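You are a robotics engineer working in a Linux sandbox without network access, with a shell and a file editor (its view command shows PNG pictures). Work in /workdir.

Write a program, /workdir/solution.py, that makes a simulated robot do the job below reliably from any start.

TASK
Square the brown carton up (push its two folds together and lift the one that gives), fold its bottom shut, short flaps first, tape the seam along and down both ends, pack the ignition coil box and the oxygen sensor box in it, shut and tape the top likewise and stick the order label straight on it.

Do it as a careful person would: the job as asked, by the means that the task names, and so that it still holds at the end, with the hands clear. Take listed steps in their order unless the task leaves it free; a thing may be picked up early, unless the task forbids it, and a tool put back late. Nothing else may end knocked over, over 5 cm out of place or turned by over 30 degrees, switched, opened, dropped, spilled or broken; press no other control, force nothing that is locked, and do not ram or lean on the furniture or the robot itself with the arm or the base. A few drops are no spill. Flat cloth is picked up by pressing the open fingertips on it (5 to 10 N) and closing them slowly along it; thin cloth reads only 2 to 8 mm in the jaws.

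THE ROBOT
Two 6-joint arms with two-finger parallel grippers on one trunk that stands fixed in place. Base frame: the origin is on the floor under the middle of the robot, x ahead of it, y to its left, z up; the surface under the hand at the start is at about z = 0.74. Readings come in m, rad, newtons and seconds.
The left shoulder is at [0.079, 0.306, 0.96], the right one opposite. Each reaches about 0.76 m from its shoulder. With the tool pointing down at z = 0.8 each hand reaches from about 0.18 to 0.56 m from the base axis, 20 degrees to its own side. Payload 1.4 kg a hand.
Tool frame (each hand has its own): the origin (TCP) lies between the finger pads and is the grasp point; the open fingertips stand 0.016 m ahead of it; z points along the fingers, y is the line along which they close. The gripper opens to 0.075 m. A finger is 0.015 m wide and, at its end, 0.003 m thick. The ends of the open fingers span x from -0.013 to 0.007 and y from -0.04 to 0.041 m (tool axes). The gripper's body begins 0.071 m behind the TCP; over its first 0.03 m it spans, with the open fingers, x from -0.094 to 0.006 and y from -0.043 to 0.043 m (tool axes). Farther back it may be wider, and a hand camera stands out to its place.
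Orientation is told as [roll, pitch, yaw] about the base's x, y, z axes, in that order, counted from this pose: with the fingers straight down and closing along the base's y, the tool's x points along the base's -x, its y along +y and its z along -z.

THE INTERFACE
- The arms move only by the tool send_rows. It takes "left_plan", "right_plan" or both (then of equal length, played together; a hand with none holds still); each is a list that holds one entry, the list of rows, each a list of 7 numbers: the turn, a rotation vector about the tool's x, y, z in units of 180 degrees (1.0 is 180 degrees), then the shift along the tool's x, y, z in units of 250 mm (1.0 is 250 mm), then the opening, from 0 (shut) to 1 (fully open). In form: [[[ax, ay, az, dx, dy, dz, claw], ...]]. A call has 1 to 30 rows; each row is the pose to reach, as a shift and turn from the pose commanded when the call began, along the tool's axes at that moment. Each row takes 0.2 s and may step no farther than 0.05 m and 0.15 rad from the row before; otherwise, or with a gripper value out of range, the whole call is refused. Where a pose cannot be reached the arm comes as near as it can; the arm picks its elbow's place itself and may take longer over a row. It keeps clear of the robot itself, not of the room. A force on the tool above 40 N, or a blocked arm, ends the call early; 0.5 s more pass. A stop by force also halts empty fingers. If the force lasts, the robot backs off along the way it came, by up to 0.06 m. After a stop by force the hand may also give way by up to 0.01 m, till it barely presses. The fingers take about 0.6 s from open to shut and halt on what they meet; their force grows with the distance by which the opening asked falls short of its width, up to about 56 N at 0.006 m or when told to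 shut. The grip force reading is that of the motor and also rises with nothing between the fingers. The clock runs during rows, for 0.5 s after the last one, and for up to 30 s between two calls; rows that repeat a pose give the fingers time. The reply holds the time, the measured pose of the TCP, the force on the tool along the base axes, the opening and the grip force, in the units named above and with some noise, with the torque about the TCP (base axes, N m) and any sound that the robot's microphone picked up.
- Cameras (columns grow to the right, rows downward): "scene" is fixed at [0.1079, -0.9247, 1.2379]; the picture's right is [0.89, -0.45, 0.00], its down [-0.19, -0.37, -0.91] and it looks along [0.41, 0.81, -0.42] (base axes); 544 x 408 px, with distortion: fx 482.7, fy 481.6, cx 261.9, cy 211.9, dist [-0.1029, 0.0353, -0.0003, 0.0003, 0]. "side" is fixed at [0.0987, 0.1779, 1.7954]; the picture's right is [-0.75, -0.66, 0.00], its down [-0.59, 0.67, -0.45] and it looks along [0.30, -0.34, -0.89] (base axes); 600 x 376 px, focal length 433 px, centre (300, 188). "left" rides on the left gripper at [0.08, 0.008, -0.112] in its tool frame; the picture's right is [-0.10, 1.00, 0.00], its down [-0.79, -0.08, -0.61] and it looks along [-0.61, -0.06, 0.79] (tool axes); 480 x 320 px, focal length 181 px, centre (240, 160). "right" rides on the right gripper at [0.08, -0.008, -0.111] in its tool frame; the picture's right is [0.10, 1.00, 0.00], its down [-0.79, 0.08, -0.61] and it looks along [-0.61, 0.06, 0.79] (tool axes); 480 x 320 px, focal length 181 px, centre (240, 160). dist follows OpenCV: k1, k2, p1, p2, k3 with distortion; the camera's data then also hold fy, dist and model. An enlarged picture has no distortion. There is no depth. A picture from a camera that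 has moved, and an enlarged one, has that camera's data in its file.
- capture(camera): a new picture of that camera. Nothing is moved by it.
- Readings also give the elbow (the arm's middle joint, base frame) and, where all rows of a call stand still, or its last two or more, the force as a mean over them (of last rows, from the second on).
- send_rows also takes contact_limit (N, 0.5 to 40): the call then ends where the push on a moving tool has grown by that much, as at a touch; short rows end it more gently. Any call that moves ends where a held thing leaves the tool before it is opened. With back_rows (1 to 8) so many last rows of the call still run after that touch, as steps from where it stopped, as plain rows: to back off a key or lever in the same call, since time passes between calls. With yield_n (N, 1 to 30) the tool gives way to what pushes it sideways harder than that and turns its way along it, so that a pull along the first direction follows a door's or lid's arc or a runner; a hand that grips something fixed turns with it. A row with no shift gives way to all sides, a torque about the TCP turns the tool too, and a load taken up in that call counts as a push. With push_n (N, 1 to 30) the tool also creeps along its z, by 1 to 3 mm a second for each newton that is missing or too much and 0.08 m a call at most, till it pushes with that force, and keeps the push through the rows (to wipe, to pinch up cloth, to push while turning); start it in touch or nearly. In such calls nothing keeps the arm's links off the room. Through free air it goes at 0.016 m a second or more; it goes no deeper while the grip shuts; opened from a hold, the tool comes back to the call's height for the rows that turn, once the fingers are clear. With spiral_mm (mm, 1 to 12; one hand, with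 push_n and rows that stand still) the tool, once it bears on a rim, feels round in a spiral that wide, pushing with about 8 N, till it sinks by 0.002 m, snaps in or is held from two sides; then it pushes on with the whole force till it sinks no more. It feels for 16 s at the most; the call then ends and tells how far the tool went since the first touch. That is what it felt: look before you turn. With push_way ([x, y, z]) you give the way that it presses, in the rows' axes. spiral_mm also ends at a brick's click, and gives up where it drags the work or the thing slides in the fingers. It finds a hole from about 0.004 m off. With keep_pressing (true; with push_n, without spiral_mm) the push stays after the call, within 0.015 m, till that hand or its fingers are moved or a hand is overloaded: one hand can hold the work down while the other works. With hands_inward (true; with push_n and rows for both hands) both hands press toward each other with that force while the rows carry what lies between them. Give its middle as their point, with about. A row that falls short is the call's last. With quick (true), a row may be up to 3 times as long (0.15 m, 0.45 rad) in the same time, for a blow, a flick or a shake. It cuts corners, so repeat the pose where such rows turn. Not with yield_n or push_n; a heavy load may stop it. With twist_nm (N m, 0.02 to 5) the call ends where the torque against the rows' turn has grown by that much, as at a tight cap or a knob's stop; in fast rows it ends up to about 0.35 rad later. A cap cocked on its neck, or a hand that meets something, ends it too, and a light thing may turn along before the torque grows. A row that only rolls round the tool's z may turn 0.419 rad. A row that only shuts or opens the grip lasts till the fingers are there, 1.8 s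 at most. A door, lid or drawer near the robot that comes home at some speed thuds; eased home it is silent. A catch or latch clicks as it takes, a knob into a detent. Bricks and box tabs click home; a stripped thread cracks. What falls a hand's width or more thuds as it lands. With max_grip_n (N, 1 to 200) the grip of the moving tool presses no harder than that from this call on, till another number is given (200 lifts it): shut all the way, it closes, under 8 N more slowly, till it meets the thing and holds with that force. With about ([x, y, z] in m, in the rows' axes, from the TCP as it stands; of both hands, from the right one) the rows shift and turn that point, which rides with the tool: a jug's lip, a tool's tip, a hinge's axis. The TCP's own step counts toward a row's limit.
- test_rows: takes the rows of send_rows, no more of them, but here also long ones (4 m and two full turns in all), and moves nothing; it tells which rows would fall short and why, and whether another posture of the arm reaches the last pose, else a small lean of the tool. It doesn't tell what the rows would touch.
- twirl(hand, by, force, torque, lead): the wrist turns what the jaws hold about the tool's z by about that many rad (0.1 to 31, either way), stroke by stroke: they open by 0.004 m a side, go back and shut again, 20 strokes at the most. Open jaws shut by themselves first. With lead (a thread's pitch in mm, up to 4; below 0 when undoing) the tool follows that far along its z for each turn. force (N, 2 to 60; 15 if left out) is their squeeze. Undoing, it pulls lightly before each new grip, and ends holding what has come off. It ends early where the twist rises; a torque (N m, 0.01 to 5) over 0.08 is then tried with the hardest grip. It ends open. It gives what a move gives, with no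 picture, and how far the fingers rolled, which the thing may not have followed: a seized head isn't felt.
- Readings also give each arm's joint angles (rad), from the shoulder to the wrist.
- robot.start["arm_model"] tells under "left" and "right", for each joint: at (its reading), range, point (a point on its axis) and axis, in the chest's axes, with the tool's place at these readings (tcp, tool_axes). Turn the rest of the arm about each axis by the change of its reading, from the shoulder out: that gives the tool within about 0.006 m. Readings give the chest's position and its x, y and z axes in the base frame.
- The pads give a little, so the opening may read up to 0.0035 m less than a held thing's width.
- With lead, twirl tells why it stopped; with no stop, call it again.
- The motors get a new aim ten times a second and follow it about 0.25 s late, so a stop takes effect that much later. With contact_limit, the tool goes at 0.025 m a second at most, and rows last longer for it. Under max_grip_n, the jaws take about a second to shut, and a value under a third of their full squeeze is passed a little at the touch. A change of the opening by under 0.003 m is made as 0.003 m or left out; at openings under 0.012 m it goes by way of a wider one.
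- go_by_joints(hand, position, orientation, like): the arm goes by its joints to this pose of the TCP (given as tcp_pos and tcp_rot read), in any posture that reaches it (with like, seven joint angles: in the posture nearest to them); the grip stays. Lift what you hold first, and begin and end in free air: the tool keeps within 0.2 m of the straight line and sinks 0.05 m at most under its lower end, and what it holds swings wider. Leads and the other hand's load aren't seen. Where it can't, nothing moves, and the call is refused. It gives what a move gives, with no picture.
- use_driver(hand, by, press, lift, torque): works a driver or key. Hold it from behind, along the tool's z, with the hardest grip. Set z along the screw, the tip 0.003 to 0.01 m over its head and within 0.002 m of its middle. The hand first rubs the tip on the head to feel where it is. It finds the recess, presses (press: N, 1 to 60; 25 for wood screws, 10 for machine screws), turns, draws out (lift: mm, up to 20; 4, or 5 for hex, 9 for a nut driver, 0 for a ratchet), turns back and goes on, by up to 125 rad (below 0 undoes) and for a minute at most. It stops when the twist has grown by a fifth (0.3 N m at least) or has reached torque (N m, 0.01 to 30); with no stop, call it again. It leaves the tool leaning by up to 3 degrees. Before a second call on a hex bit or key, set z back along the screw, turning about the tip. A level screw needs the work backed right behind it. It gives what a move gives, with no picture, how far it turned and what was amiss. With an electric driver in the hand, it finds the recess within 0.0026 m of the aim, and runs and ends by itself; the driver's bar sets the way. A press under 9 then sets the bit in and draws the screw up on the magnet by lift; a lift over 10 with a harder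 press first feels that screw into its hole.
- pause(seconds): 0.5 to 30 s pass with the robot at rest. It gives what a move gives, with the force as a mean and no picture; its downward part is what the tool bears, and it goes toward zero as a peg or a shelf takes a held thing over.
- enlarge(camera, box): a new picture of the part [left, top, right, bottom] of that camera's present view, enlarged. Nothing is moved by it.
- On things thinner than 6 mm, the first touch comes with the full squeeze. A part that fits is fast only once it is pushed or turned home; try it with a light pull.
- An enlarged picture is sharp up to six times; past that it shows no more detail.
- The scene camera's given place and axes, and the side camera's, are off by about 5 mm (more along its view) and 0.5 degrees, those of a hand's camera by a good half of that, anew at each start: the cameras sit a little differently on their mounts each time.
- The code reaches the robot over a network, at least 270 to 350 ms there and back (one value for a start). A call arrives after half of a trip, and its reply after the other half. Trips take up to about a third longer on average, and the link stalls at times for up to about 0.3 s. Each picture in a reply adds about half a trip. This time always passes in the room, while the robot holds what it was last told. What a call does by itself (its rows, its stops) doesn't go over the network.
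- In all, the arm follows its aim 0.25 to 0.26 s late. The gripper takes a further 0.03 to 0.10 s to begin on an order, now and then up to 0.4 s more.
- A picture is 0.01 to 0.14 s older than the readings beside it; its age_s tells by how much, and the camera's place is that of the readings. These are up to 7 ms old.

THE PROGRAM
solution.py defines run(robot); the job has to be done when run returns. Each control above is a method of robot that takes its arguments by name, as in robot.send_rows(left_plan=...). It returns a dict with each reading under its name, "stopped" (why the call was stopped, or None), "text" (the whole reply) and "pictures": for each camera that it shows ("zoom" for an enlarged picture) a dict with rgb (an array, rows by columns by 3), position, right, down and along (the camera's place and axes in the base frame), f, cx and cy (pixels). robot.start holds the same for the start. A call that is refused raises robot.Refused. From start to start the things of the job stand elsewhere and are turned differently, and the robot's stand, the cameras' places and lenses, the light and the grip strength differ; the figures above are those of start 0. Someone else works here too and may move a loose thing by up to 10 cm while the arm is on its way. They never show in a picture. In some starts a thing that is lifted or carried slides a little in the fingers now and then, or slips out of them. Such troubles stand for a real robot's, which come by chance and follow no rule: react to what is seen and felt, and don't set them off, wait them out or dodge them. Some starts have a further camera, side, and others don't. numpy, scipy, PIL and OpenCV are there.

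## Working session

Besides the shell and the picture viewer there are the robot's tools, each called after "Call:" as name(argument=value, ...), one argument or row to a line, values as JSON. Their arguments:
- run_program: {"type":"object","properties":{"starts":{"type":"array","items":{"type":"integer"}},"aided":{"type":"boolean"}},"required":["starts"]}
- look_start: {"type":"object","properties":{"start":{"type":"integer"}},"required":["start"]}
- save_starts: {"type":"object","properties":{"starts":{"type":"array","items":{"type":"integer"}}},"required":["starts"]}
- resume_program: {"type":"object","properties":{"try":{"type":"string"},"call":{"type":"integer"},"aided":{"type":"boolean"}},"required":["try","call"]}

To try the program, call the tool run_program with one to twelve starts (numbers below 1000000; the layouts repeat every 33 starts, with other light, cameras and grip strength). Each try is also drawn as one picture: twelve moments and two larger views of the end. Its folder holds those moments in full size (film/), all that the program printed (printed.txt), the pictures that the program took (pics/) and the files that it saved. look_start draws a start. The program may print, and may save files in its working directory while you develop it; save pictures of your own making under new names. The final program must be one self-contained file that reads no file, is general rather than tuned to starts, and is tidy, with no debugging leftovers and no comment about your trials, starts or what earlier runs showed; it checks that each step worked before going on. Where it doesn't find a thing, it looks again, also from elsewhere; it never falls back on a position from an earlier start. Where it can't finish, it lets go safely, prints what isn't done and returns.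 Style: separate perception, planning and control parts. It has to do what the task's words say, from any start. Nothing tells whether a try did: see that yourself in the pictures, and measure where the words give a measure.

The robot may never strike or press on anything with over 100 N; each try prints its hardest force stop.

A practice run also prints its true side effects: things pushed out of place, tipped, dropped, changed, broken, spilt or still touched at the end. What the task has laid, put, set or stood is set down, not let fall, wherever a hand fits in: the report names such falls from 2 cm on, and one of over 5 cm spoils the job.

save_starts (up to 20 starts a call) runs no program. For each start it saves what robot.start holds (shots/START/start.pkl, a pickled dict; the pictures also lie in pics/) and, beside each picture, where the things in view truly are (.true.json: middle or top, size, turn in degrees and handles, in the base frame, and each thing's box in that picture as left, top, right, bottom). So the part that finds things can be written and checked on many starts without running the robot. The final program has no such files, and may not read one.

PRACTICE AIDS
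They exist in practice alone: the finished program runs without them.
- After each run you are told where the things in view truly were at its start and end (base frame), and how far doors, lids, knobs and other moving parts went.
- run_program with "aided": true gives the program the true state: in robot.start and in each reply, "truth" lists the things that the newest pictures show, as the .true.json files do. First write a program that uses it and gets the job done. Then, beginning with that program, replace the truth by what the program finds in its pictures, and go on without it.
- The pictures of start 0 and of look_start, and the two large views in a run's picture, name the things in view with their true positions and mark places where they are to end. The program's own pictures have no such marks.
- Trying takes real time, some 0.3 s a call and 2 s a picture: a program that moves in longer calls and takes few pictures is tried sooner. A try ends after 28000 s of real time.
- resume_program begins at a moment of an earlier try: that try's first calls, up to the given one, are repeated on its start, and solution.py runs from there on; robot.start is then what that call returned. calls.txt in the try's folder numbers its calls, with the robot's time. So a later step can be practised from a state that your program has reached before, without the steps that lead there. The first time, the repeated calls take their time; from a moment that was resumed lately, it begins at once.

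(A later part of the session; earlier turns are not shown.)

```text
Not done: lay the gun ready, make room, draw the carton near, square the carton up, stand it on end, fold the right bottom flap, fold the left bottom flap, fold the front bottom flap, fold the back bottom flap, tape the bottom, lay the carton down, stand it upright, pack the first box, pack the second box, fold the right top flap, fold the left top flap, fold the front top flap, fold the back top flap, tape the top, lay the label on, press the label down

start 290: the program ran to its end; ended at 1215 s after 463 calls; force stops 0; side effects: none; picture: runs/080_start290/film.png
truly, at the start (base frame, m): brown carton middle [0.472, -0.144, 0.742], turned -99.0 degrees; ignition coil box middle [0.429, 0.086, 0.762], turned 173.0 degrees; brown carton inside top [0.428, -0.137, 0.818], turned -99.0 degrees; oxygen sensor box middle [0.441, 0.211, 0.76], turned 152.0 degrees; order label middle [0.659, 0.147, 0.815], turned -85.0 degrees; brown carton front bottom flap middle [0.385, -0.13, 0.742], turned to 0.0 degrees (shut 90.0, open 0.0); brown carton left bottom flap middle [0.394, -0.101, 0.748], turned to 0.0 degrees (shut 90.0, open 0.0); brown carton back bottom flap middle [0.36, -0.277, 0.751], turned to 0.0 degrees (shut 90.0, open 0.0); brown carton right bottom flap middle [0.359, -0.308, 0.744], turned to -0.0 degrees (shut 90.0, open 0.0); brown carton left wall middle [0.477, -0.114, 0.748], turned to 2.0 degrees (shut 90.0, open 0.0); brown carton back wall middle [0.448, -0.292, 0.751], turned to 178.0 degrees (shut 90.0, open 0.0); brown carton right wall middle [0.443, -0.322, 0.744], turned to 2.0 degrees (shut 90.0, open 0.0); brown carton left top flap middle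 [0.561, -0.128, 0.748], turned to 0.0 degrees (shut 90.0, open 0.0); brown carton front top flap middle [0.56, -0.159, 0.742], turned to 0.0 degrees (shut 90.0, open 0.0); brown carton back top flap middle [0.536, -0.307, 0.751], turned to 0.0 degrees (shut 90.0, open 0.0); brown carton right top flap middle [0.527, -0.336, 0.744], turned to -0.0 degrees (shut 90.0, open 0.0)
truly, at the end (base frame, m): brown carton middle [0.458, -0.052, 0.792], turned -40.0 degrees; order label middle [0.383, -0.142, 0.845], turned -130.0 degrees; brown carton back top flap middle [0.383, -0.141, 0.843], turned to 90.2 degrees (shut 90.0, open 0.0); brown carton back wall middle [0.359, -0.17, 0.792], turned to 90.2 degrees (shut 90.0, open 0.0); brown carton right top flap middle [0.461, -0.155, 0.839], turned to 89.9 degrees (shut 90.0, open 0.0); brown carton left top flap middle [0.356, -0.067, 0.839], turned to 89.9 degrees (shut 90.0, open 0.0); brown carton front top flap middle [0.433, -0.081, 0.843], turned to 90.2 degrees (shut 90.0, open 0.0); brown carton right wall middle [0.49, -0.18, 0.792], turned to 89.8 degrees (shut 90.0, open 0.0); brown carton left wall middle [0.326, -0.042, 0.792], turned to 89.8 degrees (shut 90.0, open 0.0); brown carton back bottom flap middle [0.383, -0.141, 0.742], turned to 90.0 degrees (shut 90.0, open 0.0); red tape gun middle [0.52, -0.521, 0.769], turned 10.0 degrees
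truly, parts that move: brown carton front bottom flap turns from 90 (shut) to 0 (open) degrees: 0 at the start, 0 to 90.3 on the way, 90 at the end; brown carton left bottom flap turns from 90 (shut) to 0 (open) degrees: 0 at the start, 0 to 135.4 on the way, 89.7 at the end; brown carton back bottom flap turns from 90 (shut) to 0 (open) degrees: 0 at the start, -12.1 to 90.3 on the way, 90 at the end; brown carton right bottom flap turns from 90 (shut) to 0 (open) degrees: -0 at the start, -0 to 130.6 on the way, 89.7 at the end; brown carton left wall turns from 90 (shut) to 0 (open) degrees: 2 at the start, 2 to 135 on the way, 89.8 at the end; brown carton back wall turns from 90 (shut) to 0 (open) degrees: 178 at the start, 45 to 178 on the way, 90.2 at the end; brown carton right wall turns from 90 (shut) to 0 (open) degrees: 2 at the start, 2 to 135 on the way, 89.8 at the end; brown carton left top flap turns from 90 (shut) to 0 (open) degrees: 0 at the start, 0 to 127 on the way, 89.9 at the end
Trying to pack the first box: the oxygen sensor box has moved
The carton is packed, taped and labelled.

start 298: the program ran to its end; ended at 1180 s after 452 calls; force stops 0; side effects: none; picture: runs/080_start298/film.png
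truly, at the start (base frame, m): brown carton middle [0.512, -0.194, 0.742], turned -119.0 degrees; ignition coil box middle [0.449, 0.082, 0.762], turned -153.0 degrees; brown carton inside top [0.472, -0.173, 0.818], turned -119.0 degrees; oxygen sensor box middle [0.689, -0.012, 0.76], turned -177.0 degrees; order label middle [0.682, 0.136, 0.815], turned -83.0 degrees; brown carton back bottom flap middle [0.362, -0.283, 0.751], turned to 0.0 degrees (shut 90.0, open 0.0); brown carton front bottom flap middle [0.434, -0.152, 0.742], turned to 0.0 degrees (shut 90.0, open 0.0); brown carton left bottom flap middle [0.452, -0.127, 0.748], turned to 0.0 degrees (shut 90.0, open 0.0); brown carton back wall middle [0.439, -0.326, 0.751], turned to 178.0 degrees (shut 90.0, open 0.0); brown carton left wall middle [0.526, -0.168, 0.748], turned to 2.0 degrees (shut 90.0, open 0.0); brown carton back top flap middle [0.517, -0.368, 0.751], turned to 0.0 degrees (shut 90.0, open 0.0); brown carton left top flap middle [0.6, -0.209, 0.748], turned to 0.0 degrees (shut 90.0, open 0.0); brown carton front top flap middle [0.589, -0.237, 0.742], turned to 0.0 degrees (shut 90.0, open 0.0)
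truly, at the end (base frame, m): brown carton middle [0.47, -0.053, 0.792], turned -40.0 degrees; order label middle [0.402, -0.146, 0.845], turned -130.0 degrees; brown carton back top flap middle [0.396, -0.142, 0.843], turned to 90.2 degrees (shut 90.0, open 0.0); brown carton right top flap middle [0.473, -0.156, 0.839], turned to 89.9 degrees (shut 90.0, open 0.0); brown carton back wall middle [0.372, -0.171, 0.792], turned to 90.7 degrees (shut 90.0, open 0.0); brown carton left top flap middle [0.368, -0.067, 0.839], turned to 89.9 degrees (shut 90.0, open 0.0); brown carton front top flap middle [0.445, -0.082, 0.843], turned to 90.2 degrees (shut 90.0, open 0.0); brown carton right wall middle [0.502, -0.181, 0.792], turned to 89.3 degrees (shut 90.0, open 0.0); brown carton left wall middle [0.339, -0.043, 0.792], turned to 89.3 degrees (shut 90.0, open 0.0); red tape gun middle [0.478, -0.543, 0.769], turned -18.0 degrees
truly, parts that move: brown carton back bottom flap turns from 90 (shut) to 0 (open) degrees: 0 at the start, -11.6 to 90.3 on the way, 90 at the end; brown carton front bottom flap turns from 90 (shut) to 0 (open) degrees: 0 at the start, 0 to 90.3 on the way, 90 at the end; brown carton left bottom flap turns from 90 (shut) to 0 (open) degrees: 0 at the start, 0 to 136.2 on the way, 89.7 at the end; brown carton back wall turns from 90 (shut) to 0 (open) degrees: 178 at the start, 45 to 178 on the way, 90.7 at the end; brown carton left wall turns from 90 (shut) to 0 (open) degrees: 2 at the start, 2 to 135 on the way, 89.3 at the end; brown carton back top flap turns from 90 (shut) to 0 (open) degrees: 0 at the start, -0.6 to 90.3 on the way, 90.2 at the end; brown carton left top flap turns from 90 (shut) to 0 (open) degrees: 0 at the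 start, 0 to 127 on the way, 89.9 at the end; brown carton front top flap turns from 90 (shut) to 0 (open) degrees: 0 at the start, -11.3 to 90.3 on the way, 90.2 at the end
The carton is packed, taped and labelled.

start 266: the program ran to its end; ended at 1209 s after 466 calls; force stops 0; side effects: none; picture: runs/080_start266/film.png
truly, at the start (base frame, m): ignition coil box middle [0.455, 0.0, 0.762], turned -40.0 degrees; brown carton inside top [0.493, -0.214, 0.818], turned -128.0 degrees; oxygen sensor box middle [0.501, 0.156, 0.76], turned 51.0 degrees; order label middle [0.686, 0.059, 0.815], turned -113.0 degrees; brown carton back bottom flap middle [0.365, -0.304, 0.751], turned to 0.0 degrees (shut 90.0, open 0.0); brown carton right bottom flap middle [0.35, -0.33, 0.744], turned to -0.0 degrees (shut 90.0, open 0.0); brown carton front bottom flap middle [0.459, -0.187, 0.742], turned to 0.0 degrees (shut 90.0, open 0.0); brown carton back wall middle [0.435, -0.36, 0.751], turned to 178.0 degrees (shut 90.0, open 0.0); brown carton left bottom flap middle [0.48, -0.166, 0.748], turned to 0.0 degrees (shut 90.0, open 0.0); brown carton right wall middle [0.416, -0.383, 0.744], turned to 2.0 degrees (shut 90.0, open 0.0); brown carton left wall middle [0.547, -0.218, 0.748], turned to 2.0 degrees (shut 90.0, open 0.0); brown carton back top flap middle [0.505, -0.415, 0.751], turned to 0.0 degrees (shut 90.0, open 0.0); brown carton right top flap middle [0.483, -0.436, 0.744], turned to -0.0 degrees (shut 90.0, open 0.0); brown carton front top flap middle [0.598, -0.297, 0.742], turned to 0.0 degrees (shut 90.0, open 0.0); brown carton left top flap middle [0.613, -0.271, 0.748], turned to 0.0 degrees (shut 90.0, open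 0.0)
truly, at the end (base frame, m): brown carton middle [0.471, -0.057, 0.792], turned -40.0 degrees; order label middle [0.4, -0.142, 0.845], turned -129.0 degrees; brown carton back top flap middle [0.399, -0.147, 0.843], turned to 90.2 degrees (shut 90.0, open 0.0); brown carton back wall middle [0.374, -0.177, 0.792], turned to 91.0 degrees (shut 90.0, open 0.0); brown carton right top flap middle [0.475, -0.161, 0.839], turned to 89.9 degrees (shut 90.0, open 0.0); brown carton left top flap middle [0.37, -0.073, 0.839], turned to 89.9 degrees (shut 90.0, open 0.0); brown carton front top flap middle [0.446, -0.086, 0.843], turned to 90.2 degrees (shut 90.0, open 0.0); brown carton right wall middle [0.504, -0.185, 0.792], turned to 89.0 degrees (shut 90.0, open 0.0); brown carton back bottom flap middle [0.399, -0.147, 0.742], turned to 90.0 degrees (shut 90.0, open 0.0); brown carton left wall middle [0.34, -0.049, 0.792], turned to 89.0 degrees (shut 90.0, open 0.0)
truly, parts that move: brown carton back bottom flap turns from 90 (shut) to 0 (open) degrees: 0 at the start, -10.7 to 90.3 on the way, 90 at the end; brown carton right bottom flap turns from 90 (shut) to 0 (open) degrees: -0 at the start, -0 to 136.4 on the way, 89.7 at the end; brown carton front bottom flap turns from 90 (shut) to 0 (open) degrees: 0 at the start, -0.3 to 90.3 on the way, 90 at the end; brown carton back wall turns from 90 (shut) to 0 (open) degrees: 178 at the start, 45 to 178 on the way, 91 at the end; brown carton left bottom flap turns from 90 (shut) to 0 (open) degrees: 0 at the start, 0 to 135.3 on the way, 89.7 at the end; brown carton right wall turns from 90 (shut) to 0 (open) degrees: 2 at the start, 2 to 135 on the way, 89 at the end; brown carton left wall turns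 from 90 (shut) to 0 (open) degrees: 2 at the start, 2 to 135 on the way, 89 at the end; brown carton back top flap turns from 90 (shut) to 0 (open) degrees: 0 at the start, -0.5 to 90.3 on the way, 90.2 at the end
The carton is packed, taped and labelled.

start 272: the program ran to its end; ended at 1336 s after 531 calls; force stops 0; side effects: none; picture: runs/080_start272/film.png
truly, at the start (base frame, m): brown carton middle [0.452, -0.275, 0.742], turned -105.0 degrees; ignition coil box middle [0.394, 0.082, 0.762], turned 89.0 degrees; brown carton inside top [0.408, -0.263, 0.818], turned -105.0 degrees; oxygen sensor box middle [0.476, -0.075, 0.76], turned 127.0 degrees; order label middle [0.621, 0.02, 0.815], turned -131.0 degrees; brown carton front bottom flap middle [0.366, -0.252, 0.742], turned to 0.0 degrees (shut 90.0, open 0.0); brown carton left bottom flap middle [0.377, -0.224, 0.748], turned to 0.0 degrees (shut 90.0, open 0.0); brown carton back bottom flap middle [0.327, -0.397, 0.751], turned to 0.0 degrees (shut 90.0, open 0.0); brown carton left wall middle [0.459, -0.246, 0.748], turned to 2.0 degrees (shut 90.0, open 0.0); brown carton back wall middle [0.413, -0.42, 0.751], turned to 178.0 degrees (shut 90.0, open 0.0); brown carton right bottom flap middle [0.323, -0.427, 0.744], turned to -0.0 degrees (shut 90.0, open 0.0); brown carton right wall middle [0.405, -0.449, 0.744], turned to 2.0 degrees (shut 90.0, open 0.0); brown carton left top flap middle [0.541, -0.267, 0.748], turned to 0.0 degrees (shut 90.0, open 0.0); brown carton front top flap middle [0.537, -0.298, 0.742], turned to 0.0 degrees (shut 90.0, open 0.0); brown carton back top flap middle [0.499, -0.442, 0.751], turned to 0.0 degrees (shut 90.0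, open 0.0); brown carton right top flap middle [0.488, -0.471, 0.744], turned to -0.0 degrees (shut 90.0, open 0.0)
truly, at the end (base frame, m): brown carton middle [0.462, -0.056, 0.792], turned -40.0 degrees; order label middle [0.388, -0.15, 0.845], turned -129.0 degrees; brown carton back top flap middle [0.39, -0.146, 0.843], turned to 90.3 degrees (shut 90.0, open 0.0); brown carton back wall middle [0.365, -0.175, 0.792], turned to 90.9 degrees (shut 90.0, open 0.0); brown carton right top flap middle [0.466, -0.16, 0.839], turned to 89.9 degrees (shut 90.0, open 0.0); brown carton left top flap middle [0.361, -0.071, 0.839], turned to 89.9 degrees (shut 90.0, open 0.0); brown carton front top flap middle [0.438, -0.085, 0.843], turned to 90.2 degrees (shut 90.0, open 0.0); brown carton right wall middle [0.495, -0.184, 0.792], turned to 89.1 degrees (shut 90.0, open 0.0); brown carton left wall middle [0.332, -0.047, 0.792], turned to 89.1 degrees (shut 90.0, open 0.0); label feeder middle [0.646, -0.001, 0.777], turned -131.0 degrees
truly, parts that move: brown carton front bottom flap turns from 90 (shut) to 0 (open) degrees: 0 at the start, 0 to 90.3 on the way, 90 at the end; brown carton left bottom flap turns from 90 (shut) to 0 (open) degrees: 0 at the start, 0 to 135.4 on the way, 89.7 at the end; brown carton back bottom flap turns from 90 (shut) to 0 (open) degrees: 0 at the start, -10.9 to 90.3 on the way, 90 at the end; brown carton left wall turns from 90 (shut) to 0 (open) degrees: 2 at the start, 2 to 135 on the way, 89.1 at the end; brown carton back wall turns from 90 (shut) to 0 (open) degrees: 178 at the start, 45 to 178 on the way, 90.9 at the end; brown carton right bottom flap turns from 90 (shut) to 0 (open) degrees: -0 at the start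, -0 to 136.7 on the way, 89.7 at the end; brown carton right wall turns from 90 (shut) to 0 (open) degrees: 2 at the start, 2 to 135 on the way, 89.1 at the end; brown carton left top flap turns from 90 (shut) to 0 (open) degrees: 0 at the start, 0 to 127.2 on the way, 89.9 at the end
Trying to tape the bottom: stopped in row 16 (right hand): the held thing left the tool; the commanded pose is now the measured one
Trying to tape the bottom: the tape gun has moved
The carton is packed, taped and labelled.

start 277: the program ran to its end; ended at 1219 s after 466 calls; force stops 0; side effects: none; picture: runs/080_start277/film.png
truly, at the start (base frame, m): brown carton middle [0.407, -0.147, 0.742], turned -106.0 degrees; ignition coil box middle [0.535, 0.071, 0.762], turned -91.0 degrees; brown carton inside top [0.364, -0.134, 0.818], turned -106.0 degrees; oxygen sensor box middle [0.316, 0.153, 0.76], turned 83.0 degrees; order label middle [0.425, 0.237, 0.815], turned -83.0 degrees; brown carton front bottom flap middle [0.322, -0.122, 0.742], turned to 0.0 degrees (shut 90.0, open 0.0); brown carton left bottom flap middle [0.334, -0.094, 0.748], turned to 0.0 degrees (shut 90.0, open 0.0); brown carton back bottom flap middle [0.28, -0.266, 0.751], turned to 0.0 degrees (shut 90.0, open 0.0); brown carton right bottom flap middle [0.275, -0.296, 0.744], turned to -0.0 degrees (shut 90.0, open 0.0); brown carton left wall middle [0.416, -0.118, 0.748], turned to 2.0 degrees (shut 90.0, open 0.0); brown carton back wall middle [0.365, -0.291, 0.751], turned to 178.0 degrees (shut 90.0, open 0.0); brown carton left top flap middle [0.497, -0.142, 0.748], turned to 0.0 degrees (shut 90.0, open 0.0); brown carton front top flap middle [0.492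, -0.172, 0.742], turned to 0.0 degrees (shut 90.0, open 0.0); brown carton back top flap middle [0.45, -0.316, 0.751], turned to 0.0 degrees (shut 90.0, open 0.0); label feeder middle [0.458, 0.241, 0.777], turned -83.0 degrees; red tape gun middle [0.473, -0.476, 0.769], turned -15.0 degrees
truly, at the end (base frame, m): brown carton middle [0.47, -0.05, 0.792], turned -40.0 degrees; order label middle [0.394, -0.137, 0.845], turned -128.0 degrees; brown carton back top flap middle [0.398, -0.141, 0.843], turned to 90.2 degrees (shut 90.0, open 0.0); brown carton back wall middle [0.374, -0.17, 0.792], turned to 90.8 degrees (shut 90.0, open 0.0); brown carton right top flap middle [0.475, -0.154, 0.839], turned to 89.9 degrees (shut 90.0, open 0.0); brown carton left top flap middle [0.369, -0.066, 0.839], turned to 89.9 degrees (shut 90.0, open 0.0); brown carton front top flap middle [0.446, -0.08, 0.843], turned to 90.2 degrees (shut 90.0, open 0.0); brown carton right wall middle [0.504, -0.178, 0.792], turned to 89.2 degrees (shut 90.0, open 0.0); brown carton left wall middle [0.339, -0.042, 0.792], turned to 89.2 degrees (shut 90.0, open 0.0); red tape gun middle [0.473, -0.476, 0.769], turned -15.0 degrees; label feeder middle [0.458, 0.241, 0.777], turned -83.0 degrees; brown carton front bottom flap middle [0.446, -0.08, 0.742], turned to 90.0 degrees (shut 90.0, open 0.0)
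truly, parts that move: brown carton front bottom flap turns from 90 (shut) to 0 (open) degrees: 0 at the start, 0 to 90.3 on the way, 90 at the end; brown carton left bottom flap turns from 90 (shut) to 0 (open) degrees: 0 at the start, 0 to 131.8 on the way, 89.7 at the end; brown carton back bottom flap turns from 90 (shut) to 0 (open) degrees: 0 at the start, -10.8 to 90.3 on the way, 90 at the end; brown carton right bottom flap turns from 90 (shut) to 0 (open) degrees: -0 at the start, -0 to 136 on the way, 89.7 at the end; brown carton left wall turns from 90 (shut) to 0 (open) degrees: 2 at the start, 2 to 135 on the way, 89.2 at the end; brown carton back wall turns from 90 (shut) to 0 (open) degrees: 178 at the start, 45 to 178 on the way, 90.8 at the end; brown carton left top flap turns from 90 (shut) to 0 (open) degrees: 0 at the start, 0 to 127.1 on the way, 89.9 at the end; brown carton front top flap turns from 90 (shut) to 0 (open) degrees: 0 at the start, -11.6 to 90.3 on the way, 90.2 at the end
Trying to pack the second box: the ignition coil box is not in the jaws
The carton is packed, taped and labelled.

start 282: the program ran to its end; ended at 1164 s after 435 calls; force stops 0; side effects: none; picture: runs/080_start282/film.png
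truly, at the start (base frame, m): brown carton middle [0.314, -0.073, 0.742], turned -62.0 degrees; ignition coil box middle [0.495, 0.073, 0.762], turned -155.0 degrees; brown carton inside top [0.275, -0.094, 0.818], turned -62.0 degrees; oxygen sensor box middle [0.328, 0.149, 0.76], turned 57.0 degrees; order label middle [0.474, 0.268, 0.815], turned -71.0 degrees; brown carton left wall middle [0.3, -0.047, 0.748], turned to 2.0 degrees (shut 90.0, open 0.0); brown carton front bottom flap middle [0.236, -0.115, 0.742], turned to 0.0 degrees (shut 90.0, open 0.0); brown carton left bottom flap middle [0.225, -0.086, 0.748], turned to 0.0 degrees (shut 90.0, open 0.0); brown carton back wall middle [0.384, -0.206, 0.751], turned to 178.0 degrees (shut 90.0, open 0.0); brown carton back bottom flap middle [0.306, -0.247, 0.751], turned to 0.0 degrees (shut 90.0, open 0.0); brown carton left top flap middle [0.376, -0.007, 0.748], turned to 0.0 degrees (shut 90.0, open 0.0); brown carton front top flap middle [0.393, -0.032, 0.742], turned to 0.0 degrees (shut 90.0, open 0.0); brown carton back top flap middle [0.463, -0.165, 0.751], turned to 0.0 degrees (shut 90.0, open 0.0); label feeder middle [0.506, 0.279, 0.777], turned -71.0 degrees
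truly, at the end (base frame, m): brown carton middle [0.465, -0.055, 0.792], turned -40.0 degrees; order label middle [0.388, -0.139, 0.845], turned -130.0 degrees; brown carton back top flap middle [0.392, -0.145, 0.843], turned to 90.2 degrees (shut 90.0, open 0.0); brown carton back wall middle [0.367, -0.174, 0.792], turned to 90.7 degrees (shut 90.0, open 0.0); brown carton right top flap middle [0.468, -0.159, 0.839], turned to 89.9 degrees (shut 90.0, open 0.0); brown carton left top flap middle [0.364, -0.07, 0.839], turned to 89.9 degrees (shut 90.0, open 0.0); brown carton front top flap middle [0.44, -0.084, 0.843], turned to 90.2 degrees (shut 90.0, open 0.0); brown carton right wall middle [0.498, -0.183, 0.792], turned to 89.3 degrees (shut 90.0, open 0.0); brown carton left wall middle [0.334, -0.046, 0.792], turned to 89.3 degrees (shut 90.0, open 0.0); label feeder middle [0.506, 0.279, 0.777], turned -71.0 degrees; red tape gun middle [0.528, -0.521, 0.769], turned -4.0 degrees
truly, parts that move: brown carton left wall turns from 90 (shut) to 0 (open) degrees: 2 at the start, 2 to 135 on the way, 89.3 at the end; brown carton front bottom flap turns from 90 (shut) to 0 (open) degrees: 0 at the start, 0 to 90.3 on the way, 90 at the end; brown carton left bottom flap turns from 90 (shut) to 0 (open) degrees: 0 at the start, 0 to 134 on the way, 89.7 at the end; brown carton back wall turns from 90 (shut) to 0 (open) degrees: 178 at the start, 45 to 178 on the way, 90.7 at the end; brown carton back bottom flap turns from 90 (shut) to 0 (open) degrees: 0 at the start, -10.7 to 90.3 on the way, 90 at the end; brown carton left top flap turns from 90 (shut) to 0 (open) degrees: 0 at the start, 0 to 127.1 on the way, 89.9 at the end; brown carton front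 top flap turns from 90 (shut) to 0 (open) degrees: 0 at the start, -12.1 to 90.3 on the way, 90.2 at the end; brown carton back top flap turns from 90 (shut) to 0 (open) degrees: 0 at the start, -0.1 to 90.3 on the way, 90.2 at the end
The carton is packed, taped and labelled.
```

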